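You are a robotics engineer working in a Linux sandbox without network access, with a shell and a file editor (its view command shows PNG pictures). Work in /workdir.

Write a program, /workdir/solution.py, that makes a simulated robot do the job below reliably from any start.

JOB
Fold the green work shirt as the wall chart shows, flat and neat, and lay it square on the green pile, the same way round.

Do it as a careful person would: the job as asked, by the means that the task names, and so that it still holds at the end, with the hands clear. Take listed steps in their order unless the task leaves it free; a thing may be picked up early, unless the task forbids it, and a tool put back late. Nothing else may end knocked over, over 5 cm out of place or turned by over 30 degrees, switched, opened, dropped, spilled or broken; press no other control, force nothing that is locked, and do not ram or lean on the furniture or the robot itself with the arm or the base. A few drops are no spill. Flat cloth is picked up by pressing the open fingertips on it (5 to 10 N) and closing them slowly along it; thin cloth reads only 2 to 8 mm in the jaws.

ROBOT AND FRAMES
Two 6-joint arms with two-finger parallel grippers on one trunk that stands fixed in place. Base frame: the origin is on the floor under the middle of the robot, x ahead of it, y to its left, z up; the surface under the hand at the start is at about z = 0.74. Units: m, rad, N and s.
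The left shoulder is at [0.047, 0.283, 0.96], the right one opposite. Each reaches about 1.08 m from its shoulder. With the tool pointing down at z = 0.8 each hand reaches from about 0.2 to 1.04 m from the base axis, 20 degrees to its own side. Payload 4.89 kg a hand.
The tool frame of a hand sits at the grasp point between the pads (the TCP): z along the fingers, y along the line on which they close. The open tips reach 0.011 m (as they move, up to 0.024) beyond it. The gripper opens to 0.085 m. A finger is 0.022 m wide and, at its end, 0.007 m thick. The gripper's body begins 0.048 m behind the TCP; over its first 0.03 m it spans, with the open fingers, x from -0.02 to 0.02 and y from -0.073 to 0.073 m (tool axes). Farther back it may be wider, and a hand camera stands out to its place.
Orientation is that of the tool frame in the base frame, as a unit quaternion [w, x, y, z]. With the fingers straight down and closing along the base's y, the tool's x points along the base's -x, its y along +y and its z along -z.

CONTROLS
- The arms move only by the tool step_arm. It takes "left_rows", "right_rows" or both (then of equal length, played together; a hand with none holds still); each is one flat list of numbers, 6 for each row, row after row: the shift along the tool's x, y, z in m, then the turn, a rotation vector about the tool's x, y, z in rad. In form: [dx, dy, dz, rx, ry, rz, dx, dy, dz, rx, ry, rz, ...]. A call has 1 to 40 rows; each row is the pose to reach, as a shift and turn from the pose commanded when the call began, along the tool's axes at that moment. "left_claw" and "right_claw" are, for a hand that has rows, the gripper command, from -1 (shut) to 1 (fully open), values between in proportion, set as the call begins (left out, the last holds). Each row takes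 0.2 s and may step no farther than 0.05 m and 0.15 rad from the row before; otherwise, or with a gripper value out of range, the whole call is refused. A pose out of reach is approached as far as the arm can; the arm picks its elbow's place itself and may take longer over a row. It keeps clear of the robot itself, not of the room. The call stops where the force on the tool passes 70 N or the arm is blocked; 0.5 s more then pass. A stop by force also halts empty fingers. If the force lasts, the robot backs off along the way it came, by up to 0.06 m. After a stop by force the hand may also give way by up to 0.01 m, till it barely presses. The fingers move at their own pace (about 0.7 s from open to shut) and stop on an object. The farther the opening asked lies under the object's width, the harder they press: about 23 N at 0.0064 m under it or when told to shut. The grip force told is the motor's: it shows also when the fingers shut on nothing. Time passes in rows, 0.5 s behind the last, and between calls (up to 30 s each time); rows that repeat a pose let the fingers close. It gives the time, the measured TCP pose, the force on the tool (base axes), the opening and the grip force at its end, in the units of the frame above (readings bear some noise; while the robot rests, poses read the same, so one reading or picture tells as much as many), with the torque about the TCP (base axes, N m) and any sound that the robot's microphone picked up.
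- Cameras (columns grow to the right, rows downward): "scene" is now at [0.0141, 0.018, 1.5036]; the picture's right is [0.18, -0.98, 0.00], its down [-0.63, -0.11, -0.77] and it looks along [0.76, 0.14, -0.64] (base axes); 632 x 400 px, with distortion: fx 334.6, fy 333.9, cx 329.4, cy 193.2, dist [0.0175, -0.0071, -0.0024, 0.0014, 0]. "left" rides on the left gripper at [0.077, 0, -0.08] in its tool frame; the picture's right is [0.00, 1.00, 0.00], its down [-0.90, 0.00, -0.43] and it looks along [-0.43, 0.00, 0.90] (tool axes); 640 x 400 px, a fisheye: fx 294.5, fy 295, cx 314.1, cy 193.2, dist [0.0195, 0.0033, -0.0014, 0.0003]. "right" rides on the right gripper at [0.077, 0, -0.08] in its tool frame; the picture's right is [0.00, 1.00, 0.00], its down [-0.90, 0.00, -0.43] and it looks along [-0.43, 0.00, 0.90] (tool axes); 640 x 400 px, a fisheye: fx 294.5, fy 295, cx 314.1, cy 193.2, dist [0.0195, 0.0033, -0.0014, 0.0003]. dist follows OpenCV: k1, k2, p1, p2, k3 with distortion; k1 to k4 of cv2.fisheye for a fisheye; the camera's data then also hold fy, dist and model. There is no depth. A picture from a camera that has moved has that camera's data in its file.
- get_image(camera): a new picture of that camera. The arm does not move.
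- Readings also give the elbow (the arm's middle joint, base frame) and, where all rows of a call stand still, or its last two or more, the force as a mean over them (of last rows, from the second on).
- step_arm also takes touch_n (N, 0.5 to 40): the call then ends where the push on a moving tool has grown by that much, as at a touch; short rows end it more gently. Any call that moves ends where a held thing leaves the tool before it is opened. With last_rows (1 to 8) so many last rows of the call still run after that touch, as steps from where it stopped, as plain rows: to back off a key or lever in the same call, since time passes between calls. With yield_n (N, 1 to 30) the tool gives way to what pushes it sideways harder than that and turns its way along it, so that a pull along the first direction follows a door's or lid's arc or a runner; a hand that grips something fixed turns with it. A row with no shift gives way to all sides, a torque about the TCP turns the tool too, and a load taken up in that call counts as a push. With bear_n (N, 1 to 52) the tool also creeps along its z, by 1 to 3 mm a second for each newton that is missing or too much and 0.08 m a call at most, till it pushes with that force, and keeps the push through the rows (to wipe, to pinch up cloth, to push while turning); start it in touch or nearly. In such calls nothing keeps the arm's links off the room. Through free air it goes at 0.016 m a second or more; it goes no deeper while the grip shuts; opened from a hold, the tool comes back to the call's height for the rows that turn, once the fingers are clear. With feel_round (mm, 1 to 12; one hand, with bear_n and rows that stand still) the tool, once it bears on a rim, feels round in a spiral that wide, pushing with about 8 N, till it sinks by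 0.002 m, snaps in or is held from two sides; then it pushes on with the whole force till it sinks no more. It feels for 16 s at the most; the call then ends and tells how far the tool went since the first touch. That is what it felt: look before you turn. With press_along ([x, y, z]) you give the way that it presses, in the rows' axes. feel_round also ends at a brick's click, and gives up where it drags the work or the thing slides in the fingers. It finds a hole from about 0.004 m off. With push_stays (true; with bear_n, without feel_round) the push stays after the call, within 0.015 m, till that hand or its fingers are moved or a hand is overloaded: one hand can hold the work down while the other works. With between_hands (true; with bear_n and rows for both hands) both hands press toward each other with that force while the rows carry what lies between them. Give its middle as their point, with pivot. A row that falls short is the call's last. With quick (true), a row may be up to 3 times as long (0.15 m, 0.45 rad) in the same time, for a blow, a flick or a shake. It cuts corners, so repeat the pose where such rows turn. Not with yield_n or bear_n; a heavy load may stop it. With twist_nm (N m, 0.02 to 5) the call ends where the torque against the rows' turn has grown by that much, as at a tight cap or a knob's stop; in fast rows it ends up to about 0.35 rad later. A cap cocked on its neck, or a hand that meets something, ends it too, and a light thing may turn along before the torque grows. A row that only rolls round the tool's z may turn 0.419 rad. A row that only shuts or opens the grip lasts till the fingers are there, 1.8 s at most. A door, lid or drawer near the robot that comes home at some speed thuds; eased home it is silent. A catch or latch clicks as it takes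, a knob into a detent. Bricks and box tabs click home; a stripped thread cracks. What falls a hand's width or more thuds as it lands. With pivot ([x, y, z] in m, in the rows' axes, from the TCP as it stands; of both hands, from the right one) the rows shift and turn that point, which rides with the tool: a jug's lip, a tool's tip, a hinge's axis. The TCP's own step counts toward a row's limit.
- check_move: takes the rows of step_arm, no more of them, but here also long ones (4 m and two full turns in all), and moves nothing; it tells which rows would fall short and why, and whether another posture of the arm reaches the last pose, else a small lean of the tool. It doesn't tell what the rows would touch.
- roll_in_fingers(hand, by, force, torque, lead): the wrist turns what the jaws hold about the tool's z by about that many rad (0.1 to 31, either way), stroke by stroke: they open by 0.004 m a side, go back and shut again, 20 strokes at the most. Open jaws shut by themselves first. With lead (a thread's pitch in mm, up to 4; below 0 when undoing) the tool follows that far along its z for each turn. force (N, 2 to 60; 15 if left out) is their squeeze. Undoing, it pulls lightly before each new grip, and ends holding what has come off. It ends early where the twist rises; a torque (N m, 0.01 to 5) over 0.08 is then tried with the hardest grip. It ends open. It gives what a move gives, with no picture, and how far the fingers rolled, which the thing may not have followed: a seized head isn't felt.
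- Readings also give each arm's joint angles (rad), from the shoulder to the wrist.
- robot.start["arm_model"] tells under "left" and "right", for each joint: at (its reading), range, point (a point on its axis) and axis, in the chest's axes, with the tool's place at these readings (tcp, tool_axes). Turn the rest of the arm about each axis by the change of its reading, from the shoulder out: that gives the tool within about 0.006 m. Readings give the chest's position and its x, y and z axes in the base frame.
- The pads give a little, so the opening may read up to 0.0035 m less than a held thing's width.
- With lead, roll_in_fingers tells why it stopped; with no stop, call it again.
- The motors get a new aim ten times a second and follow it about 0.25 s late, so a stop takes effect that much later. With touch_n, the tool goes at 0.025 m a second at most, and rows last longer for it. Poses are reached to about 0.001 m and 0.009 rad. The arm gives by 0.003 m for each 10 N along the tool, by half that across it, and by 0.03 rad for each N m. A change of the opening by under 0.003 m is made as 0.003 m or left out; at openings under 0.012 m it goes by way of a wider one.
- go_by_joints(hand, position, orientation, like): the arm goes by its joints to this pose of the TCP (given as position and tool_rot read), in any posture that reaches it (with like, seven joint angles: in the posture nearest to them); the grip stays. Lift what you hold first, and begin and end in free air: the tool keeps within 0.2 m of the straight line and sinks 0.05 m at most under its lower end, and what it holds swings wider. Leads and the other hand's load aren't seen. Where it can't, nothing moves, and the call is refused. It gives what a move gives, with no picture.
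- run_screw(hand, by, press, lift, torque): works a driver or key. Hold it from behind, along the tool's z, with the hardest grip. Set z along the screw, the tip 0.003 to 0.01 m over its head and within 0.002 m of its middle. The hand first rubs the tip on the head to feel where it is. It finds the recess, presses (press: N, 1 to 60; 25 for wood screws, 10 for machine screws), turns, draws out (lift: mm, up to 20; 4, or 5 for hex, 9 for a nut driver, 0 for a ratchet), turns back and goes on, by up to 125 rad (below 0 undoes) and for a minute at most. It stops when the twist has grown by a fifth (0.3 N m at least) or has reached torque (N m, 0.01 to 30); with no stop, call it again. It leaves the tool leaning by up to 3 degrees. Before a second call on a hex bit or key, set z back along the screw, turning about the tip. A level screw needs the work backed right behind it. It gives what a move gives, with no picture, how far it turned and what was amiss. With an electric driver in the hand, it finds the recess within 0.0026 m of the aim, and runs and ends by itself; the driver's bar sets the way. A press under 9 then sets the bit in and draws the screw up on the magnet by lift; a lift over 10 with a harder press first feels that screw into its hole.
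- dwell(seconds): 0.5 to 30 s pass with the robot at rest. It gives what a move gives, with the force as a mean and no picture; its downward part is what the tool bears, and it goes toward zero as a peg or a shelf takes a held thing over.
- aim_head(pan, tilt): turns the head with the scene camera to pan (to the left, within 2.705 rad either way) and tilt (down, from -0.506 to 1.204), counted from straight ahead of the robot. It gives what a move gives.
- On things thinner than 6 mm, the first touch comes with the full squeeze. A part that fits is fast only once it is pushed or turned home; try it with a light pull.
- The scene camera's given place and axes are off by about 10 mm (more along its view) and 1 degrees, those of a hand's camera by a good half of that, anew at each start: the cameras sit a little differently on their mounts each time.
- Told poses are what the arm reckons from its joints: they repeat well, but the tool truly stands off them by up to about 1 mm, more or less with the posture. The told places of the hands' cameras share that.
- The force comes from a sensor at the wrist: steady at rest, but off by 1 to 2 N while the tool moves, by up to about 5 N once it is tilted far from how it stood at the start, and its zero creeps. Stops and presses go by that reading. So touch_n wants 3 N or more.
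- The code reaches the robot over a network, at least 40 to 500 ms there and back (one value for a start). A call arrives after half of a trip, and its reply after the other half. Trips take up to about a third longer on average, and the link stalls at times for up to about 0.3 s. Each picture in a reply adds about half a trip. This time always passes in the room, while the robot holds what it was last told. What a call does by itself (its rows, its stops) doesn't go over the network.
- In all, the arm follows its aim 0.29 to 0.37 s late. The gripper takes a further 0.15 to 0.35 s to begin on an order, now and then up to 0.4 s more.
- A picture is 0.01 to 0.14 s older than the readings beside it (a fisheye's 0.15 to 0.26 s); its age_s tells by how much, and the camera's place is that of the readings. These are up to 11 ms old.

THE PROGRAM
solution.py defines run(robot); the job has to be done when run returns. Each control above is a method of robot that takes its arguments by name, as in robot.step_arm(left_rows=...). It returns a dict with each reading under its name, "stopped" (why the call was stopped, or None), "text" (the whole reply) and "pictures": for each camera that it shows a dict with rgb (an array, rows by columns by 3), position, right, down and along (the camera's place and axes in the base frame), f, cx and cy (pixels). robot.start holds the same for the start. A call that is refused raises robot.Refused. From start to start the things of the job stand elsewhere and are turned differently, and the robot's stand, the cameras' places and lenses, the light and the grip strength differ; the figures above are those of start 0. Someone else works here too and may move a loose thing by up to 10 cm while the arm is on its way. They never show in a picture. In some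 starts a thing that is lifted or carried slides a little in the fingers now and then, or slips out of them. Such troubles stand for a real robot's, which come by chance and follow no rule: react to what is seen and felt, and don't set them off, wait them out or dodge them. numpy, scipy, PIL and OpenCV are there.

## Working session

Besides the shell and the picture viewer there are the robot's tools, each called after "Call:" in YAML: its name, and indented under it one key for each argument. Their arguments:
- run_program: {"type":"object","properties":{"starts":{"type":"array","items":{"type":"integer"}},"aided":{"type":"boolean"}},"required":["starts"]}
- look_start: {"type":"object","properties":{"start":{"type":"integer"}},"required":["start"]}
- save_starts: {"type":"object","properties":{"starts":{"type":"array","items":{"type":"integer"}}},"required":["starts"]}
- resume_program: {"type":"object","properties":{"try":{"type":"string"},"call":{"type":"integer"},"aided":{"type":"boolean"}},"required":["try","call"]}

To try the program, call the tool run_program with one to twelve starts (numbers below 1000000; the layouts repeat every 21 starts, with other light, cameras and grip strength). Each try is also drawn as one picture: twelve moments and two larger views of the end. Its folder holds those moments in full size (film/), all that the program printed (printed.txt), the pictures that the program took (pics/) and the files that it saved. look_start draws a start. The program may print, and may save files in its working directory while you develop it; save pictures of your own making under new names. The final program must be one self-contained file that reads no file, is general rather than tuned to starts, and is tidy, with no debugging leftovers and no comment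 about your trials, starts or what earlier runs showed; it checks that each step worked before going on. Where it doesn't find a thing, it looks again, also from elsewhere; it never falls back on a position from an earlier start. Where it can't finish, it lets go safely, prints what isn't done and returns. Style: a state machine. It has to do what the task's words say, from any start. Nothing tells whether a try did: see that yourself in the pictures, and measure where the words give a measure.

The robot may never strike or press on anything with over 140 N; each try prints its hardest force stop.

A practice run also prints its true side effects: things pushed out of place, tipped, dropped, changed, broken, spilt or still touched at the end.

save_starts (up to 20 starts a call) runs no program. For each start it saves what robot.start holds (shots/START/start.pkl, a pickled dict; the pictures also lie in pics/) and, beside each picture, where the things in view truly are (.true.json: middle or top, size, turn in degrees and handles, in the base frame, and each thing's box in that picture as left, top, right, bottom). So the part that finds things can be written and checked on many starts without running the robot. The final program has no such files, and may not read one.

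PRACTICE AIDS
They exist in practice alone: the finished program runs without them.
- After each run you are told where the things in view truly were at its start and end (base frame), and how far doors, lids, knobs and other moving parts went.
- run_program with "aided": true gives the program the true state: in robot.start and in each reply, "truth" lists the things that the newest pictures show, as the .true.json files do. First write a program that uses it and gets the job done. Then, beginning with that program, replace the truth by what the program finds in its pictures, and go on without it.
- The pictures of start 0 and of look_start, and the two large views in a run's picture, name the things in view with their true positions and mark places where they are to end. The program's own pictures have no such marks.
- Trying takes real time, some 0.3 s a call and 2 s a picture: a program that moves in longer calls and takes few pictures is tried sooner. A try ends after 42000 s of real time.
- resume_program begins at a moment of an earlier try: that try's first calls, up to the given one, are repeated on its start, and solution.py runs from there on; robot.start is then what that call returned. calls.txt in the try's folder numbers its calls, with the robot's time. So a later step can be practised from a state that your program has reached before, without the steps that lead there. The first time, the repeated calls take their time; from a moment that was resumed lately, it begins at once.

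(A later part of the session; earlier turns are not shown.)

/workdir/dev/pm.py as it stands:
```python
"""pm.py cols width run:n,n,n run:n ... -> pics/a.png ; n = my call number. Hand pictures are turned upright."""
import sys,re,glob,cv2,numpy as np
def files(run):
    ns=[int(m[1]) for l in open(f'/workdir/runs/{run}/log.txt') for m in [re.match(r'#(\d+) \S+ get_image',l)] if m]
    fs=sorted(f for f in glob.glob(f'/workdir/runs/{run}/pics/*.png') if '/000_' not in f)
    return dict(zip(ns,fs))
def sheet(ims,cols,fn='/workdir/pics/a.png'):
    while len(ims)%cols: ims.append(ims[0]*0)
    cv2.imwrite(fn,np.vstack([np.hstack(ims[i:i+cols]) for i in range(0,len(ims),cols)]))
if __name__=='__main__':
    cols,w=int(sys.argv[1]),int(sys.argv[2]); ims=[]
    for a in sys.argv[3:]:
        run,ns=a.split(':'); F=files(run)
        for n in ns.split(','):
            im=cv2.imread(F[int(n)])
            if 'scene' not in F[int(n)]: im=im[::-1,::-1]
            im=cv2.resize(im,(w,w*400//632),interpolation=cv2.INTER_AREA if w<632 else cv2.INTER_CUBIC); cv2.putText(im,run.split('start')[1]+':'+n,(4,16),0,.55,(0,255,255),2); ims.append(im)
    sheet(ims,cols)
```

```bash
cd /workdir && cat sim/world.py; cat dev/stage.py dev/hang.py dev/rv.py dev/lg.py
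```

```text
import sys,json,pickle,os,numpy as np,cv2
from cloth import *
exec(open('/workdir/src/s1_geom.py').read())
exec(open('/workdir/dev/vis0.py').read())
def rays(c,W,H):
    u,v=np.meshgrid(np.arange(W),np.arange(H)); x,y=(u-c['cx'])/c['f'],(v-c['cy'])/c['fy']; k=c['dist']
    if c['model']=='fisheye':
        r=np.hypot(x,y)+1e-9; t=r.copy()
        for _ in range(4): t=r/(1+t*t*(k[0]+t*t*(k[1]+t*t*(k[2]+t*t*k[3]))))
        return np.dstack([x/r*np.sin(t),y/r*np.sin(t),np.cos(t)]).astype('f4')
    p=cv2.undistortPoints(np.dstack([x,y]).reshape(-1,1,2),np.eye(3),np.array(k)).reshape(H,W,2); d=np.dstack([p,x*0+1])
    return (d/np.linalg.norm(d,axis=2,keepdims=True)).astype('f4')
def tube(a,b,r,n=8):
    a,b=np.array(a,float),np.array(b,float); d=unit(b-a); e=unit(np.cross(d,[.31,.17,.9])); g=np.cross(d,e); L=norm(b-a); m=max(2,int(L/.06)+1)
    prof=[(-r,0),(-.7*r,.7*r)]+[(L*k/(m-1),r) for k in range(m)]+[(L+.7*r,.7*r),(L+r,0)]; an=np.arange(n)*2*np.pi/n
    P=np.vstack([a+d*t+q*(np.outer(np.cos(an),e)+np.outer(np.sin(an),g)) for t,q in prof])
    return P,np.array([t for i in range(len(prof)-1) for j in range(n) for t in([i*n+j,i*n+(j+1)%n,i*n+n+j],[i*n+(j+1)%n,i*n+n+(j+1)%n,i*n+n+j])])
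def slab(c,R,hs,st=.03):
    P=[];T=[];o=0
    for ax in range(3):
        i,j=(ax+1)%3,(ax+2)%3; a,b=[np.linspace(-hs[k],hs[k],int(2*hs[k]/st)+2) for k in(i,j)]
        for sg in(-1,1):
            q=np.zeros((len(a),len(b),3)); q[...,ax]=sg*hs[ax]; q[...,i]=a[:,None]; q[...,j]=b; k=np.arange(len(a)*len(b)).reshape(len(a),-1)+o
            T+=[np.stack([k[:-1,:-1],k[1:,:-1],k[1:,1:]],-1).reshape(-1,3),np.stack([k[:-1,:-1],k[1:,1:],k[:-1,1:]],-1).reshape(-1,3)]; P.append(q.reshape(-1,3)); o+=k.size
    return np.vstack(P)@R.T+c,np.vstack(T)
COL=np.array([[0,0,0],[72,104,78],[72,104,78],[35,33,33],[200,200,200],[90,130,205],[200,60,55],[230,230,225],[60,60,70],[42,62,45]],'f4')
def shade(P,T):
    N=np.zeros_like(P); fn=np.cross(P[T[:,1]]-P[T[:,0]],P[T[:,2]]-P[T[:,0]])
    for k in range(3): np.add.at(N,T[:,k],fn)
    return .5+.55*abs(N@unit([-.35,.45,.8]))/(np.linalg.norm(N,axis=1)+1e-12)
HEAP={}
def heap(par,seed):
    fn='/tmp/heapq_%s_%d.npy'%('_'.join('%s%g'%k for k in sorted(par.items())),seed)
    if not os.path.exists(fn):
        rg=np.random.RandomState(seed); c=Cloth(**par); c.x[:,2]=.745; c.set_boxes([([0,0,.64],[2,2,.1],0,.5)]); k=c.at(rg.uniform(.01,.05)*(1 if seed<100 else -1),rg.uniform(.50,.54)); c.w[k]=0
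        for v,T in(((0,0,.5),1.3),((0,0,0),1),((0,0,-.2),2.2),((.11,rg.uniform(-.02,.02),-.1),1.7)):
            c.v[k,:3]=v
            for _ in range(round(T/.02)): c.frame()
        c.w[k]=1
        for _ in range(60): c.frame()
        x=c.x.copy(); x[:,:2]-=(x[:,:2].max(0)+x[:,:2].min(0))/2; np.save(fn,x)
    return np.load(fn)
class Sim:
    class Refused(Exception): pass
    def __init__(s,n,out=None,seed=None,par={},bias=1.,mut=.5):
        seed=n if seed is None else seed; s.rg=rg=np.random.RandomState(seed); s.out=out; s.t=0; s.warn=[]; s.film=[]; s.ncall=0; s.slips=[]; s.taut=-1; s.cheating=False
        st=pickle.load(open(f'/workdir/shots/{n%21}/start.pkl','rb')); T={}
        for cam in('scene','left','right'): T.update({t['name']:t for t in json.load(open(f'/workdir/shots/{n%21}/pics/000_{cam}.true.json'))['things'] if t['name'] not in T or t['centre'][2]>T[t['name']]['centre'][2]})
        T.setdefault('folded green shirt',{1:dict(centre=[.705,-.725],yaw=-92),6:dict(centre=[.657,-.5],yaw=-100)}.get(n%21))
        cl=T['red clamp']['centre']; s.xf,s.yp=cl[0]-.26,cl[1]-.021; s.yw=s.yp-1.054; p=T['folded green shirt']; s.pile=(vec(*p['centre'][:2]),np.radians(p['yaw']+90)); s.mut=mut
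        s.parts=[(vec(s.xf+a,s.yp+b,.75),r,k) for a,b,r,k in((.26,.021,.018,6),(.14,.021,.016,7),(.08,.091,.024,7),(.195,.091,.022,8),(.32,.091,.018,7))]; s.rub=np.zeros(5)
        s.par={'Lb':.014,'mu':.35,'th':.004,'h':.02375,**par}; s.c=c=Cloth(**s.par); sh=T['green work shirt']; a=angle_of(vec(*sh['neck'][:2])-sh['centre'][:2])
        c.x[:,:3]=heap(s.par,seed%7+(100 if seed>=1000 else 0))[:,:3]@turn([0,0,a]).T+[*sh['centre'][:2],0]; s.boxes(); s.quiet=99
        s.cams={k:{q:v for q,v in st['pictures'][k].items() if q!='rgb'} for k in st['pictures']}; s.ray={}
        s.err={k:(rg.randn(3)*.0035*bias*(1.7 if k=='scene' else 1),turn(rg.randn(3)*.006*bias*(1.7 if k=='scene' else 1))) for k in s.cams}
        s.head=st['head pan, tilt']; s.cmd={h:(vec(*st[h+'_position']),tool_frame(0.)) for h in HANDS}; s.f1=dict(s.cmd); s.pose=dict(s.cmd)
        s.wid={h:.085 for h in HANDS}; s.goal=dict(s.wid); s.gt={h:0 for h in HANDS}; s.grip={h:None for h in HANDS}; s.minw={h:0 for h in HANDS}; s.lost=False
        s.wood=cv2.GaussianBlur(rg.randn(1500,1500).astype('f4'),(0,0),5,sigmaY=1.5)*.35+1; s.pilemesh=None
        s.start=s.reply(pictures={k:s.picture(k) for k in s.cams})
    def boxes(s):
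        s.c.set_boxes([([s.xf+.5,0,.70],[.5,2,.04],0,s.mut),([*s.pile[0],.73],[.172,.14,.049],s.pile[1],.6),([s.xf+1,0,1],[.2,2,1],0,.3),([.5,s.yw-.2,1],[1,.2,1],0,.3),([-.13,0,.4],[.3,.6,.4],0,.3)]+[(p-[0,0,.02],[r,r,.03],0,.4) for p,r,k in s.parts])
    def say(s,m):
        if not any(w.split(' @')[0]==m.split(' @')[0] for w in s.warn[-6:]): s.warn.append('%s @%.1f'%(m,s.t))
    def ground(s,p):
        d=(p[:2]-s.pile[0])@turn([0,0,s.pile[1]])[:2,:2]
        return .779 if abs(d[0])<.175 and abs(d[1])<.143 else .74 if p[0]>s.xf else 0
    def press(s,h,pose=None):
        p,R=pose or s.pose[h]; F=0
        for sg in(-1,1):
            t=p+R@[0,sg*(s.wid[h]/2+.003),.024-.013*(s.wid[h]/.085)**2]; g=s.ground(t)
            if t[2]<g+.04 and not s.grip[h]:
                k=(np.hypot(*(s.c.x[:,:2]-t[:2]).T)<.015)&(s.c.x[:,2]<g+.16); lay=[]
                for u in s.c.uv[k]:
                    if all(norm(u-v)>.032 for v in lay): lay.append(u)
                g+=min(len(lay)*.0028,.02)
            F=max(F,(g-t[2])/.0003)
        return F
    def close(s,h):
        p,R=s.pose[h]; c=s.c; a=s.wid[h]/2+.003; tip=p+R@[0,0,.024-.013*(s.wid[h]/.085)**2]; F=s.press(h)
        if F>1:
            ey=unit(R[:,1]*[1,1,0]); ex=np.cross(ey,[0,0,-1]); Q=np.c_[ex,ey,[0,0,1]]; tip[2]=s.ground(tip); l=(c.x[:,:3]-tip)@Q
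            k=np.where((abs(l[:,0])<.0145)&(abs(l[:,1])<a*.7)&(l[:,2]<.13)&(l[:,2]>-.004)&(c.w>0))[0]
            if not len(k): k=np.where((np.hypot(l[:,0],l[:,1])<.021)&(l[:,2]<.13)&(l[:,2]>-.004)&(c.w>0))[0]
            if len(k):
                l=l[k]; l[:,2]=np.minimum(l[:,2],.012+.3*(l[:,2]-.012)); s.grip[h]=dict(k=k,l=l,a=a,Q=R.T@Q,o=R.T@(tip-p),x0=(c.x[k,:3]-p)@R); c.w[k]=0
                s.minw[h]=min(.0015+.0005*len(k),.02)
    def tick(s):
        c=s.c; busy=False; s.t+=.02
        for h in HANDS:
            for src,dst in((s.cmd,s.f1),(s.f1,s.pose)):
                (p,R),(p0,R0)=src[h],dst[h]
                if norm(p-p0)>2e-5 or abs(R-R0).max()>1e-4: dst[h]=(p0+(p-p0)*.24,R0@turn(turn_between(R0,R)*.24)); busy|=bool(s.grip[h])
            if s.t>s.gt[h]:
                w=s.wid[h]; g=max(s.goal[h],s.minw[h])
                if s.goal[h]<.01 and w>.012 and not s.grip[h] and s.gt[h]>=0: s.close(h); s.gt[h]=-1; g=s.minw[h]
                s.wid[h]=w+np.clip(g-w,-.0016,.0024); busy|=w!=s.wid[h] and bool(s.grip[h])
                if s.grip[h] and s.goal[h]>.012 and s.wid[h]>s.minw[h]+.006: s.drop(h)
            G=s.grip[h]
            if G and s.slips and s.t>s.slips[0] and s.pose[h][0][2]>.85: s.slips.pop(0); s.drop(h); s.lost=True; s.say('SLIP'); G=None
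            if G and 'fixed' in G: p,R=s.pose[h]; c.v[G['k'],:3]=np.clip((p+G['fixed']@R.T-c.x[G['k'],:3])/.02,-1.5,1.5)
            elif G:
                u=np.clip((s.wid[h]-s.minw[h])/(2*G['a']-.006-s.minw[h]),0,1); cs=.13+.87*u; sn=np.sqrt(1-cs*cs); l=G['l']; y=np.clip(l[:,1]/G['a'],-1,1)
                q=np.c_[l[:,0],l[:,1]*cs+np.clip(y*3,-1,1)*l[:,2]*sn*.7,(1-abs(y))*G['a']*sn+l[:,2]*(cs+.3*sn)]@G['Q'].T+G['o']; q=q+(G['x0']-q)*max(0,4*u-3)
                p,R=s.pose[h]; c.v[G['k'],:3]=(p+q@R.T-c.x[G['k'],:3])/.02
        if all(s.grip.values()) and not s.cheating:
            a,b=[s.grip[h]['k'] for h in HANDS]; D=np.linalg.norm(c.uv[a][:,None]-c.uv[b],axis=2); ua,ub=c.uv[a].mean(0),c.uv[b].mean(0)
            for pit in(vec(.2375,.4),vec(-.2375,.4)):
                if (ua[1]-.4)*(ub[1]-.4)<0 and (ua[0]+(ub[0]-ua[0])*(.4-ua[1])/(ub[1]-ua[1]))/pit[0]>1: D=D+norm(ua-pit)+norm(ub-pit)-norm(ua-ub)
            ex=(np.linalg.norm(c.x[a][:,None,:3]-c.x[b][:,:3],axis=2)-D).max(); s.taut=ex
            if ex>.025: s.say('overstretch %d'%(ex*100))
            if ex>.05: s.drop(RIGHT); s.lost=True
        if busy: s.quiet=0
        if s.quiet<25:
            c.imp[:]=0; c.near=.13 if all(s.grip.values()) and min(s.pose[h][0][2] for h in HANDS)>1.4 else c.h*1.05; c.frame(); v=np.linalg.norm(c.v,axis=1); s.quiet=s.quiet+1 if v.mean()<.012 and np.percentile(v,98)<.05 else 0
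            s.rub+=np.hypot(*c.imp[15::3,:2].T)*.02
    def pull(s):
        return float(np.clip(1.2+330*(s.taut+.004),0,60)) if all(s.grip.values()) else 0.
    def drop(s,h): s.c.w[s.grip[h]['k']]=1; s.grip[h]=None; s.minw[h]=0; s.quiet=0
    def idle(s,T):
        for _ in range(round(T/.02)): s.tick()
    def shape(s,h,pose=None):
        p,R=pose or s.pose[h]; return [x[0] for x in arm_shape(h,p+FINGERTIP*R[:,2],R[None])]
    def check(s):
        B={}
        for h in HANDS:
            b,d,sw,roll=s.shape(h,s.cmd[h]); B[h]=b; r=BALL_RADII-.004
            if d>.815: s.say(f'{h} REACH')
            if abs(sw)>.97: s.say(f'{h} wrist singular')
            if abs(roll)>3.05: s.say(f'{h} ROLL limit')
            if (b[:-1,2]-r[:-1]<[s.ground(q) for q in b[:-1]]).any(): s.say(f'{h} HITS table/pile')
            if (b[:,0]+r>s.xf+.8).any() or (b[:,1]-r<s.yw).any(): s.say(f'{h} HITS wall')
            if ((b[:,1]+r>s.yp+.18)&(b[:,0]+r>s.xf+.42)&(b[:,0]-r<s.xf+.62)&(b[:,2]-r<.96)).any(): s.say(f'{h} HITS sign')
            if ((b[:,0]-r<.17)&(b[:,2]-r<.8)).any(): s.say(f'{h} HITS platform')
            for p,q,k in s.parts:
                if (np.linalg.norm(b-p,axis=1)<r+q).any() or norm(s.cmd[h][0]-p-[0,0,.015])<q+.02: s.say(f'{h} HITS part')
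        if (np.linalg.norm(B[LEFT][:,None]-B[RIGHT],axis=2)-r-r[:,None]).min()<0: s.say('ARMS COLLIDE')
    def step_arm(s,quick=False,bear_n=None,touch_n=None,press_along=None,**k):
        rows={h:np.reshape(k[h+'_rows'],(-1,6)) for h in HANDS if h+'_rows' in k}; m=3 if quick else 1; n=len(next(iter(rows.values()))); assert 1<=n<=40 and not(quick and bear_n)
        for r in rows.values():
            q=np.vstack([np.zeros(6),r]); assert len(r)==n and np.linalg.norm(np.diff(q[:,:3],axis=0),axis=1).max()<=.05*m+1e-9,'shift'
            assert all(norm(turn_between(turn(a[3:]),turn(b[3:])))<=.15*m+1e-9 for a,b in zip(q,q[1:])),'turn'
        s.idle(.2); s.lost=False; s.ncall+=1; o=dict(s.cmd); stop=None
        if bear_n:
            for _ in range(150):
                go=[h for h in rows if abs(s.press(h,s.cmd[h])-bear_n)>1]
                if not go: break
                for h in go:
                    p,R=s.cmd[h]; s.cmd[h]=(p+R@(vec(0,0,1) if press_along is None else vec(*press_along))*(.0004 if s.press(h,s.cmd[h])<bear_n else -.0004),R)
                s.tick()
            s.idle(.2); o=dict(s.cmd)
        for h in rows:
            if h+'_claw' in k:
                g=(k[h+'_claw']+1)*.0425
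                if g!=s.goal[h]: s.goal[h]=g; s.gt[h]=s.t+.3
        for i in range(n):
            a=dict(s.cmd); b={h:(o[h][0]+o[h][1]@r[i,:3],o[h][1]@turn(r[i,3:])) for h,r in rows.items()}; rv={h:turn_between(a[h][1],b[h][1]) for h in rows}
            N=max(10,int(max(norm(b[h][0]-a[h][0]) for h in rows)/.0005)) if touch_n else 10
            for j in range(1,N+1):
                for h in rows: s.cmd[h]=(a[h][0]+(b[h][0]-a[h][0])*j/N,a[h][1]@turn(rv[h]*j/N))
                s.tick()
                if touch_n and (max(s.press(h,s.cmd[h]) for h in rows)>touch_n or s.pull()>touch_n-1.5): stop='touch'; break
            if i==0 and not any(r[0].any() and abs(r[0]).max()>1e-6 for r in rows.values()) and any(h+'_claw' in k for h in rows):
                while any(abs(s.wid[h]-max(s.goal[h],s.minw[h]))>1e-6 for h in rows): s.tick()
            s.check()
            for h in rows:
                if s.press(h)>30: s.say(f'{h} presses hard')
            if s.lost: stop='the held thing left the tool'
            if stop: break
        s.idle(.7); return s.reply(stopped=stop)
    def check_move(s,**k): return s.reply()
    def dwell(s,seconds): s.idle(seconds+.4); return s.reply()
    def aim_head(s,pan,tilt): s.head=[pan,tilt]; s.idle(1.2); return s.reply()
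    def get_image(s,camera): s.idle(.24); p=s.picture(camera); s.idle(.26); return s.reply(pictures={camera:p})
    def reply(s,**k):
        r={'stopped':None,'time':s.t,'head pan, tilt':s.head,'pictures':{},'text':'',**k}
        for h in HANDS:
            p,R=s.pose[h]; q=Rotation.from_matrix(R).as_quat(); F=s.press(h)
            r.update({h+'_position':list((p+[0,0,min(F,30)*.0003]).round(4)),h+'_tool_rot':list(q[[3,0,1,2]].round(3)),h+'_gripper_width':round(s.wid[h],4),h+'_finger_force':20.*(s.goal[h]<.01),h+'_wrist_force':list(vec(0,0,F-(.8 if s.grip[h] else 0))+s.pull()*unit(s.pose[OTHER[h]][0]-p))})
        return r
    def meshes(s,arms=True):
        c=s.c; M=[(c.x[:,:3].astype(float),c.T,1,c.uv)]
        if s.pilemesh is None:
            k=((abs(c.uv[:,0])<.152)&(c.uv[:,1]>.297))[c.T].all(1); uv=np.clip(c.uv,[-.14,.315],[.14,1]); R=turn([0,0,s.pile[1]])
            s.pilemesh=[(np.c_[uv[:,1]-.495,-uv[:,0],uv[:,0]*0+.779]@R.T+[*s.pile[0],0],c.T[k],2,uv),(*slab(vec(*s.pile[0],.758)-R[:,0]*.022,R,[.156,.139,.018]),9,None),(*slab(vec(*s.pile[0],.75)-R[:,0]*.02,R,[.16,.143,.009]),9,None),(*slab(vec(s.xf+.205,s.yp+.4,.741),np.eye(3),[.17,.245,.001]),5,None),(*slab(vec(s.xf+.47,s.yp+.39,.845),turn([0,.35,0]),[.002,.2,.11]),7,None),(*slab(vec(-.03,0,.79),np.eye(3),[.2,.6,.01],.08),8,None)]+[(*slab(p,np.eye(3),[r*.8,r,.01]),k,None) for p,r,k in s.parts]
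        M+=s.pilemesh
        for h in HANDS if arms else():
            b=s.shape(h)[0]; p,R=s.pose[h]; w=s.wid[h]/2; e=.024-.013*(w/.0425)**2
            M+=[(*tube(b[i],b[j],r),k,None) for i,j,r,k in((0,2,.055,4),(2,3,.06,5),(3,7,.04,4),(7,9,.04,5),(9,10,.04,8),(10,12,.036,8))]+[(*slab(p-R[:,2]*.085,R,[.018,.04,.035],.02),3,None)]
            for g in(-1,1): M+=[(*slab(p+R@[0,g*(w+.0035),e-.022],R,[.011,.0035,.022],.012),3,None),(*tube(p+R@[0,g*(w+.018),e-.048],p+R@[0,g*.04,-.085],.012),3,None)]
        return M
    def render(s,c,W,H,arms=True,debug=False):
        key=(c['f'],W)
        if key not in s.ray: s.ray[key]=rays(c,W,H)
        D=s.ray[key]@np.array([c['right'],c['down'],c['along']],'f4'); o=c['position'].astype('f4'); zb=np.full((H,W),9,'f4'); im=np.zeros((H,W,3),'f4')+[74,70,57]
        for ax,val,col in((0,s.xf+.8,[165,155,142]),(1,s.yw,[150,142,130]),(2,.74,None)):
            t=(val-o[ax])/(D[...,ax]+1e-9); X,Y=o[0]+t*D[...,0],o[1]+t*D[...,1]; k=(t>0)&(t<zb)
            if col is None: k&=(X>s.xf)&(Y<s.yp+.85); col=(cv2.remap(s.wood,(Y*500+750).astype('f4'),(X*500).astype('f4'),1)[k][:,None]*np.array([170,139,106],'f4'))
            zb[k]=t[k]; im[k]=col
        out=np.zeros((H,W,4),'f4'); Ps=[];As=[];Ts=[];n=0
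        for P,T,k,uv in s.meshes(arms): Ps.append(P); Ts.append(T+n); n+=len(P); As.append(np.c_[P[:,:2]*0 if uv is None else uv,shade(P,T),np.full(len(P),k)])
        P=np.vstack(Ps); d=P-c['position']; r=np.linalg.norm(d,axis=1)
        if c['model']=='fisheye':
            x,y,z=d@c['right'],d@c['down'],d@c['along']; q=np.hypot(x,y)+1e-9; t=np.arctan2(q,z); k=c['dist']; g=t*(1+t*t*(k[0]+t*t*(k[1]+t*t*k[2])))/q; u,v=x*g*c['f']+c['cx'],y*g*c['fy']+c['cy']; r[t>1.5]=-1
        else: u,v=project(c,P); r[(u==-1)&(v==-1)]=-1
        T=np.ascontiguousarray(np.vstack(Ts),'i4'); raster(f4(np.c_[u,v,r]),f4(np.vstack(As)),T,T.size,zb,out,W,H)
        m=out[...,3]!=0; a=out[m]; k=np.round(abs(a[:,3])).astype(int); col=COL[k]; x,y=a[:,0],a[:,1]-.479; r=np.hypot(x,y); front=a[:,3]<0
        col[((k==1)&front|(k==2))&(r<.052+.009*np.sin(12*np.arctan2(y,x)))&((r>.022)|(r<.009))]=[205,195,168]
        if debug: col[(k==1)&~front]=[70,120,150]; col[k==2]=[120,120,60]; col[(k==1)&((a[:,1]<.012)|(abs(abs(x)-.143)<.002))]*=1.6
        im[m]=col*a[:,2:3]
        if debug: e=cv2.dilate(zb,np.ones((3,3)))-zb; im[(e>.0028)&m&(e>.006*zb)]*=.55
        else:
            if c['model']=='fisheye': im[s.ray[key][...,2]<np.cos(1.13)]=0
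            im=cv2.GaussianBlur(im,(0,0),.7)+s.rg.standard_normal((H,W,1))*2
        return np.clip(im,0,255).astype('u1')
    def picture(s,k):
        c=dict(s.cams[k])
        if k=='scene':
            a,t=s.head; R=turn([0,0,a]); c['position']=R@[.02,0,0]+[0,0,1.503]; A=np.array([[0,-1,0],[-np.sin(t),0,-np.cos(t)],[np.cos(t),0,-np.sin(t)]])@R.T
        else: p,R=s.pose[k]; c['position']=p+R@[.077,0,-.08]; A=np.array([[0,1,0],[-.9027,0,-.4302],[-.4302,0,.9027]])@R.T
        c['right'],c['down'],c['along']=A; t=dict(c); e,E=s.err[k]; t['position']=c['position']+e@A; t['right'],t['down'],t['along']=E@A
        c['rgb']=s.render(t,632 if k=='scene' else 640,400)
        if s.out and s.t>0 and os.environ.get('PICS'): cv2.imwrite('%s/%03d_%s.png'%(s.out,s.ncall,k),c['rgb'][...,::-1])
        return c
    def snap(s,tag='',view='top',at=None,zoom=1.):
        g=vec(s.xf+.33,s.yp-.47,.74) if at is None else vec(*at)
        if view=='top': A=np.array([[0,-1,0],[-1,0,0],[0,0,-1.]]); d=2.5
        else: a,t={'front':(0,.25),'side':(-1.5,.12),'iso':(-.6,.55)}[view]; A=np.array([[0,-1,0],[-np.sin(t),0,-np.cos(t)],[np.cos(t),0,-np.sin(t)]])@turn([0,0,a]).T; d=2.5; g=g+[0,0,.3*(at is None)]
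        im=s.render(dict(position=g-A[2]*d,right=A[0],down=A[1],along=A[2],f=1000.*zoom,fy=1000.*zoom,cx=230,cy=180,dist=np.zeros(5),model='radial'),460,360,False,True)
        for h in HANDS:
            p,R=s.pose[h]; q=[(x-g+A[2]*d)@A.T for x in(p+R[:,2]*.02,p-R[:,2]*.06,p-R[:,2]*.06+R[:,0]*.04)]; q=np.int32([x[:2]/x[2]*1000*zoom+[230,180] for x in q]); cv2.polylines(im,[q],False,(255,0,0) if h==LEFT else (255,0,255),2)
        cv2.putText(im,'%s %.0fs'%(tag,s.t),(4,16),0,.5,(255,255,0),1); s.film.append(im)
    def score(s):
        x=s.c.x; R=turn([0,0,s.pile[1]])[:2,:2]; uv=s.c.uv; a,b,n=s.c.at(0,.35),s.c.at(0,.6),s.c.at(0,.652); yaw=angle_of(x[b]-x[a]); q=(x[:,:2]-s.pile[0])@R
        ed=np.array([-.18-q[:,0].min(),q[:,0].max()-.18,-.143-q[:,1].min(),q[:,1].max()-.143])*1000; (_,wh,an)=cv2.minAreaRect(x[:,:2].copy()); hull=cv2.contourArea(cv2.convexHull(x[:,:2].copy()))
        k=(abs(uv[:,0])<.1)&(uv[:,1]>.35); top=np.median(x[k,2]); up=x[k,2].mean()>x[(abs(uv[:,0])<.1)&(uv[:,1]<.27),2].mean()
        ok=up and abs(ed).max()<25 and abs(min(wh)-.286)<.025 and abs(max(wh)-.36)<.025 and abs(wrap(yaw-s.pile[1]))<.3 and x[:,2].max()-top<.019 and hull/wh[0]/wh[1]>.88
        return '%s up=%d size %.0fx%.0f fill %.2f edges(n,f,r,l) %s yaw %.1f collar %.0f bump %.0f t=%.0f rub %s'%('OK ' if ok else 'BAD',up,min(wh)*1000,max(wh)*1000,hull/wh[0]/wh[1],ed.round(),np.degrees(wrap(yaw-s.pile[1])),q[n,1]*1000,(x[:,2].max()-top)*1000,s.t,s.rub.max().round(3))
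def sheet(ims,fn,cols=4):
    ims=list(ims)
    while len(ims)%cols: ims.append(ims[0]*0)
    cv2.imwrite(fn,np.vstack([np.hstack(ims[i:i+cols]) for i in range(0,len(ims),cols)])[...,::-1])
if __name__=='__main__':
    import time
    t=time.time(); s=Sim(10); print(time.time()-t,np.ptp(s.c.x,axis=0)); t=time.time(); s.picture('left'); print(time.time()-t)
    for v in('top','front','side','iso'): s.snap(v,v)
    sheet([cv2.resize(s.start['pictures'][k]['rgb'][::g,::g],(460,360)) for k,g in(('scene',1),('left',-1),('right',-1))]+s.film,'/workdir/pics/a.png')
"""stage.py batch state [starts] -> pics/a.png: merged top views at the look of a state, with truth."""
import sys,pickle,os; from rv import *
def get(run):
    return Run(run)
def merged(R,ns,mid,hx,hy,k=700,h=.005,gain=1.):
    px,py=int(2*hx*k),int(2*hy*k)
    g=np.stack(np.meshgrid(mid[0]+(px/2-np.arange(px))/k,mid[1]+(py/2-np.arange(py))/k,indexing='ij'),-1).astype('f4')
    best=np.full((px,py),-9.);out=np.zeros((px,py,3),'u1')
    for n in ns:
        v=R.view(n); u,w=v.pixels(np.dstack([g,np.full((px,py),TABLE+h,'f4')]))
        wood=np.exp(v.wood[2]); im=np.clip(cv2.remap(v.picture['rgb'],u,w,cv2.INTER_CUBIC)*(gain*175/wood),0,255).astype('u1')[...,::-1]
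        d=np.linalg.norm(np.dstack([g-v.place[:2],np.full((px,py),v.place[2]-TABLE)]),axis=2)
        fing=cv2.remap(grown((v.kinds==UNSEEN)|(v.kinds==THING)&(np.arange(400)[:,None]>215),3).astype('u1'),u,w,cv2.INTER_NEAREST)
        sc=np.where((u>2)&(u<637)&(w>2)&(w<397),-d-2*fing,-8)
        m=sc>best; out[m]=im[m]; best[m]=sc[m]
    class T: pass
    t=T(); t.im=np.ascontiguousarray(out); t.p=lambda q:(int(round(py/2-(q[1]-mid[1])*k)),int(round(px/2-(q[0]-mid[0])*k)))
    t.dot=lambda q,c=(0,0,255),r=2:cv2.circle(t.im,t.p(q),r,c,-1)
    t.line=lambda a,b,c=(0,255,255):cv2.line(t.im,t.p(a),t.p(b),c,1)
    t.text=lambda s,y=16:cv2.putText(t.im,s,(4,y),0,.5,(0,255,255),1)
    def grip(pos,yaw,op=.045):
        for s in(-1,1): m=vec(*pos[:2])+s*left_of(heading(yaw))*op/2; t.line(m-.011*heading(yaw),m+.011*heading(yaw))
    t.grip=grip
    return t
def looks(R,state,which=0):
    """hand pictures of the which-th visit to a state, taken after the hands were raised"""
    ns=[n for n in sorted(R.state) if R.state[n]==state]; visits=[]
    log=open(f'/workdir/runs/{R.run}/log.txt').read().split('\n'); cur=None; out=[]; n=0; moved=False
    for l in log:
        if l.startswith('====='):
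            cur=[] if l.split()[1]==state else None; moved=False
            if cur is not None: out.append(cur)
        m=re.match(r'#(\d+) \S+ (\S+) rows=\d+ (\{.*\})',l)
        if m and cur is not None:
            if m[2]=='step_arm': moved=True
            elif moved and 'scene' not in m[3]: cur.append(int(m[1]))
    return out[which] if len(out)>which else []
if __name__=='__main__':
    b,state=sys.argv[1:3]; starts=sys.argv[3].split(',') if len(sys.argv)>3 and sys.argv[3]!='all' else sorted((d.split('start')[1] for d in glob.glob(f'/workdir/runs/{b}_*')),key=int)
    o=dict(k=700,cols=3,hx=.3,hy=.4,h=.005,which=0); o.update(eval(sys.argv[4]) if len(sys.argv)>4 else {})
    ims=[]
    for s in starts:
        R=Run(f'{b}_start{s}'); ns=looks(R,state,o['which'])
        if not ns: continue
        T=R.T[ns[-1]]; P=np.array(T['own_corners']+[T['neck']])[:,:2]; mid=(P.min(0)+P.max(0))/2
        if state=='square_up': mid=R.room.pile.middle
        t=merged(R,ns,mid,o['hx'],o['hy'],o['k'],o['h'])
        for q in P: t.dot(q)
        for n,p in R.pinch.items():
            if R.state.get(n)==state and n>ns[0] and n<ns[-1]+3:
                for pos,yaw in p.values(): t.grip(pos,yaw)
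        t.text(f"{s} top {T['top_z']-.74:.3f}"); ims.append(t.im)
        print(s,ns,'own',np.round(np.array(T['own_corners'])-[0,0,.74],3).tolist(),'neck',T['neck'])
    sheet(ims,o['cols'])
from stage import *
def hands(run,n):
    cur=0;P={}
    for l in open(f'/workdir/runs/{run}/log.txt'):
        m=re.match(r'#(\d+)',l)
        if m: cur=int(m[1])
        if cur>n: break
        m=re.match(r'     (left|right) (\[.*?\])',l)
        if m: P[m[1]]=np.array(ast.literal_eval(m[2]))
    return P
def upright(R,n,k=900,w=.5,h=.46,gain=1.6):
    v=R.view(n); P=hands(R.run,n); mid=(P['left']+P['right'])/2; e=unit((P['right']-P['left'])*[1,1,0])
    s=(np.arange(int(w*k))/k-w/2); z=.03-np.arange(int(h*k))/k
    pts=(mid+s[None,:,None]*e+z[:,None,None]*vec(0,0,1)).astype('f4'); u,ww=v.pixels(pts)
    im=np.ascontiguousarray(np.clip(cv2.remap(v.picture['rgb'],u,ww,cv2.INTER_CUBIC)*gain,0,255).astype('u1')[...,::-1])
    T=R.T[n]
    for q in T['own_corners']+[T['neck']]: q=np.array(q)-mid; cv2.circle(im,(int((q@e+w/2)*k),int((.03-q[2])*k)),3,(0,0,255),-1)
    for a in(-.143,.143): im[::6,int((a+w/2)*k)]=255
    f=vec(-e[1],e[0],0)
    print(R.run,n,'own (right,fwd,up)',[np.round([(q-mid)@e,(q-mid)@f,q[2]-mid[2]],3).tolist() for q in np.array(T['own_corners']+[T['neck']])])
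    cv2.putText(im,R.run[9:],(4,16),0,.55,(0,255,255),2)
    return im
if __name__=='__main__':
    ims=[]
    for s in sys.argv[2].split(','):
        R=Run(f'{sys.argv[1]}_start{s}'); ns=[n for n in R.pics('turn_over') if 'scene' in R.F[n]]; ims.append(upright(R,ns[-2]))
    sheet(ims,4)
"""Helpers to look at a real run with the program's own vision."""
import sys,re,ast,glob,json; sys.path.insert(0,'/workdir/dev')
from util import load,save
from pm import files,sheet
exec(open('/workdir/built.py').read())
class Run:
    def __init__(s,run):
        s.run=run; s.F=files(run); d=f'/workdir/runs/{run}'; s.M={c:np.zeros(6) for c in('left','right','scene')}
        s.first={c:View(c,load(f'{d}/pics/000_{c}'),s.M[c]) for c in s.M}
        s.T={}; s.pinch={}; s.state={}; s.cam={}; n=0; s.piles=[]; s.pos={}
        for l in open(d+'/log.txt'):
            m=re.match(r'#(\d+) (\S+)',l)
            if m:
                n=int(m[1]); s.state[n]=m[2]
                if n-1 in s.T: s.T[n]=s.T[n-1]
            if l.startswith('     T'):
                t=ast.literal_eval(l[7:])
                if 'own_corners' in t: s.T[n]=t
                else: s.piles.append(t)
            if l.startswith('     pinch'): s.pinch[n+1]=ast.literal_eval(l[11:])
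        V=[s.first[h] for h in HANDS]+[s.view(k) for k in sorted(s.F)[:4]]
        calibrate(V,s.M); r=s.room=Room(); find_room(V,r); r.pile=find_pile(V,cells((r.front,r.wall),(r.back,.3))); r.right=float(r.pile.corners()[:,1].max()); find_clutter(V,r); s.V=V
    def view(s,n):
        c=s.F[n][:-4].split('_')[-1]; return View(c,load(s.F[n][:-4]),s.M[c],s.first[c].wood)
    def pics(s,state): return [n for n in sorted(s.F) if s.state[n]==state]
class Top:
    """Top view (x up, y left) of one picture around a place."""
    def __init__(s,v,mid,half,h=.004,px=400,gain=1.):
        s.mid,s.half,s.px=vec(*mid[:2]),half,px; s.k=px/(2*half); t=(px/2-np.arange(px))/s.k
        g=np.stack(np.meshgrid(s.mid[0]+t,s.mid[1]+t,indexing='ij'),-1).astype('f4'); u,w=v.pixels(np.dstack([g,np.full((px,px),TABLE+h,'f4')]))
        s.im=np.ascontiguousarray(np.clip(cv2.remap(v.picture['rgb'],u,w,cv2.INTER_CUBIC)*gain,0,255).astype('u1')[...,::-1])
    def p(s,q): return (int(round(s.px/2-(q[1]-s.mid[1])*s.k)),int(round(s.px/2-(q[0]-s.mid[0])*s.k)))
    def dot(s,q,c=(0,0,255),r=3): cv2.circle(s.im,s.p(q),r,c,-1)
    def line(s,a,b,c=(0,255,255)): cv2.line(s.im,s.p(a),s.p(b),c,1)
    def grip(s,pos,yaw,op=.045):
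        for g in(-1,1): m=vec(*pos[:2])+g*left_of(heading(yaw))*op/2; s.line(m-.011*heading(yaw),m+.011*heading(yaw))
    def text(s,t): cv2.putText(s.im,t,(4,16),0,.5,(0,255,255),1)
"""lg.py run [from] [to]: condensed log"""
import sys,re,ast
f=open(f'/workdir/runs/{sys.argv[1]}/log.txt').read().split('\n'); lo,hi=(int(a) for a in (sys.argv[2:]+['0','999'][len(sys.argv)-2:])); n=0; out=''
for l in f:
    m=re.match(r'#(\d+) (\S+) (\S+) rows=(\d+) (\{.*\}) t=(\S+) wall=(\d+) stopped=(.*)',l)
    if m: n=int(m[1])
    if not lo<=n<=hi: continue
    if m:
        k=ast.literal_eval(m[5])
        if m[3]=='get_image': out+=f" [{n}{k['camera'][0]}]"
        else: out+=f"\n#{n} {m[6]}s r{m[4]} "+' '.join(a for a in k if a in('bear_n','touch_n'))+('' if m[8]=='None' else ' STOP '+m[8][:50])
    elif l.startswith('     T'):
        t=ast.literal_eval(l[7:])
        if 'own_corners' in t and 'T' in __import__('os').environ.get('T',''): out+='\n      T top %.3f open %.2f own %s neck %s'%(t['top_z'],t['lies_open'],str(t['own_corners']).replace(' ','').replace('0.','.'),str(t['neck']).replace(' ',''))
    elif l.startswith('     left') or l.startswith('     right'): out+=' |'+l.strip().replace('left','L').replace('right','R').replace(', ',',').replace('0.','.')
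    elif l.strip(): out+='\n'+l.strip()[:200]
print(out)
```

```bash
cd /workdir/dev && python stage.py 007 square_up all "dict(k=720,hx=.3,hy=.35,cols=4,h=.05,which=0)"
```

```text
1 [89, 90, 93, 94] own [[0.679, -0.384, 0.009], [0.639, -0.607, 0.016], [0.675, -0.538, 0.003], [0.626, -0.435, 0.01]] neck [0.772, -0.45, 0.742]
3 [87, 88, 91, 92] own [[0.693, -0.347, 0.041], [0.636, -0.491, 0.048], [0.619, -0.582, 0.001], [0.659, -0.37, 0.047]] neck [0.796, -0.388, 0.749]
4 [91, 92, 95, 96] own [[0.673, -0.261, 0.012], [0.56, -0.542, 0.005], [0.616, -0.51, 0.04], [0.675, -0.345, 0.04]] neck [0.758, -0.423, 0.768]
12 [88, 89, 92, 93] own [[0.522, -0.363, 0.02], [0.529, -0.747, 0.041], [0.594, -0.668, 0.04], [0.585, -0.482, 0.023]] neck [0.716, -0.519, 0.781]
18 [87, 88, 91, 92] own [[0.692, -0.219, 0.044], [0.653, -0.42, 0.048], [0.705, -0.464, 0.042], [0.689, -0.282, 0.041]] neck [0.795, -0.311, 0.749]
20 [88, 89, 92] own [[0.604, -0.384, 0.042], [0.655, -0.649, 0.018], [0.662, -0.552, 0.044], [0.624, -0.399, 0.04]] neck [0.76, -0.472, 0.781]
```

View /workdir/pics/a.png

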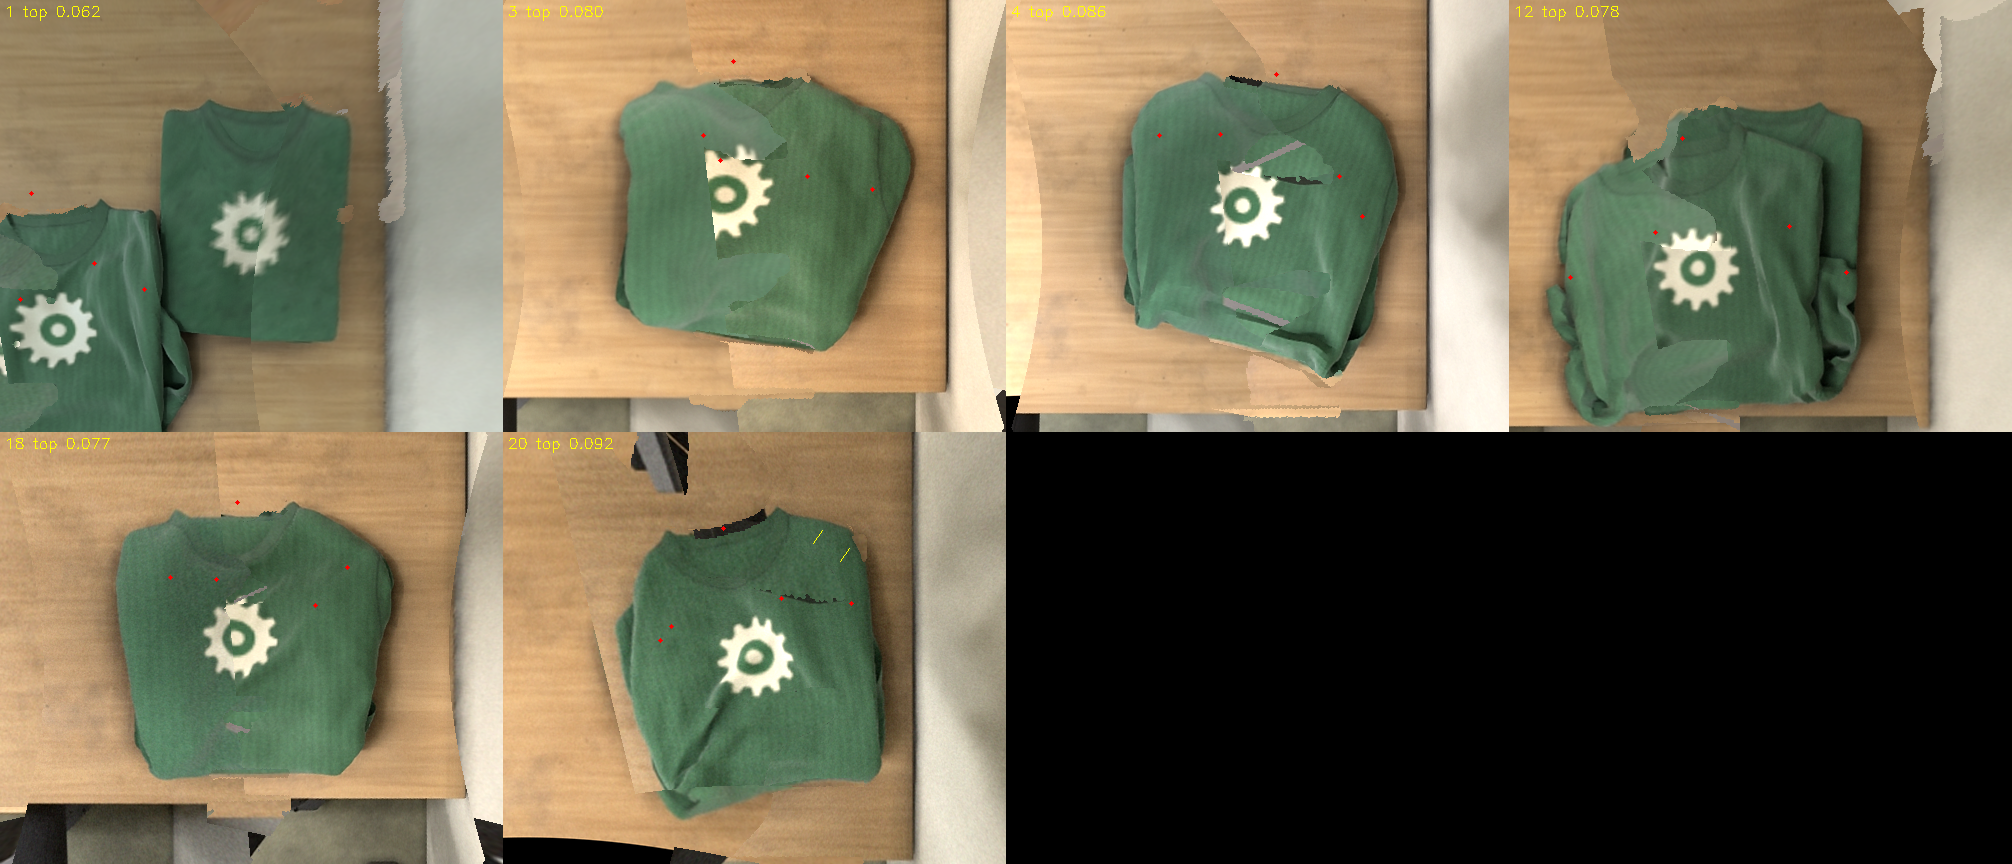

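```bash
cd /workdir/dev && python stage.py 007 fold_second_side 3,18,19,8 "dict(k=620,hx=.35,hy=.4,cols=4,h=.005,which=0)" >/dev/null && cp ../pics/a.png /tmp/a1.png && python stage.py 007 fold_hem_up 3,18,19,8 "dict(k=620,hx=.25,hy=.4,cols=4,h=.005,which=0)" > /dev/null && cp ../pics/a.png /tmp/a2.png && python stage.py 007 turn_over 3,18,19,8 "dict(k=620,hx=.25,hy=.4,cols=4,h=.01,which=0)" >/dev/null && python -c "
import cv2,numpy as np
cv2.imwrite('/workdir/pics/a.png',np.vstack([cv2.imread(f) for f in('/tmp/a1.png','/tmp/a2.png','/workdir/pics/a.png')]))" && echo ok
```

```text
ok
```

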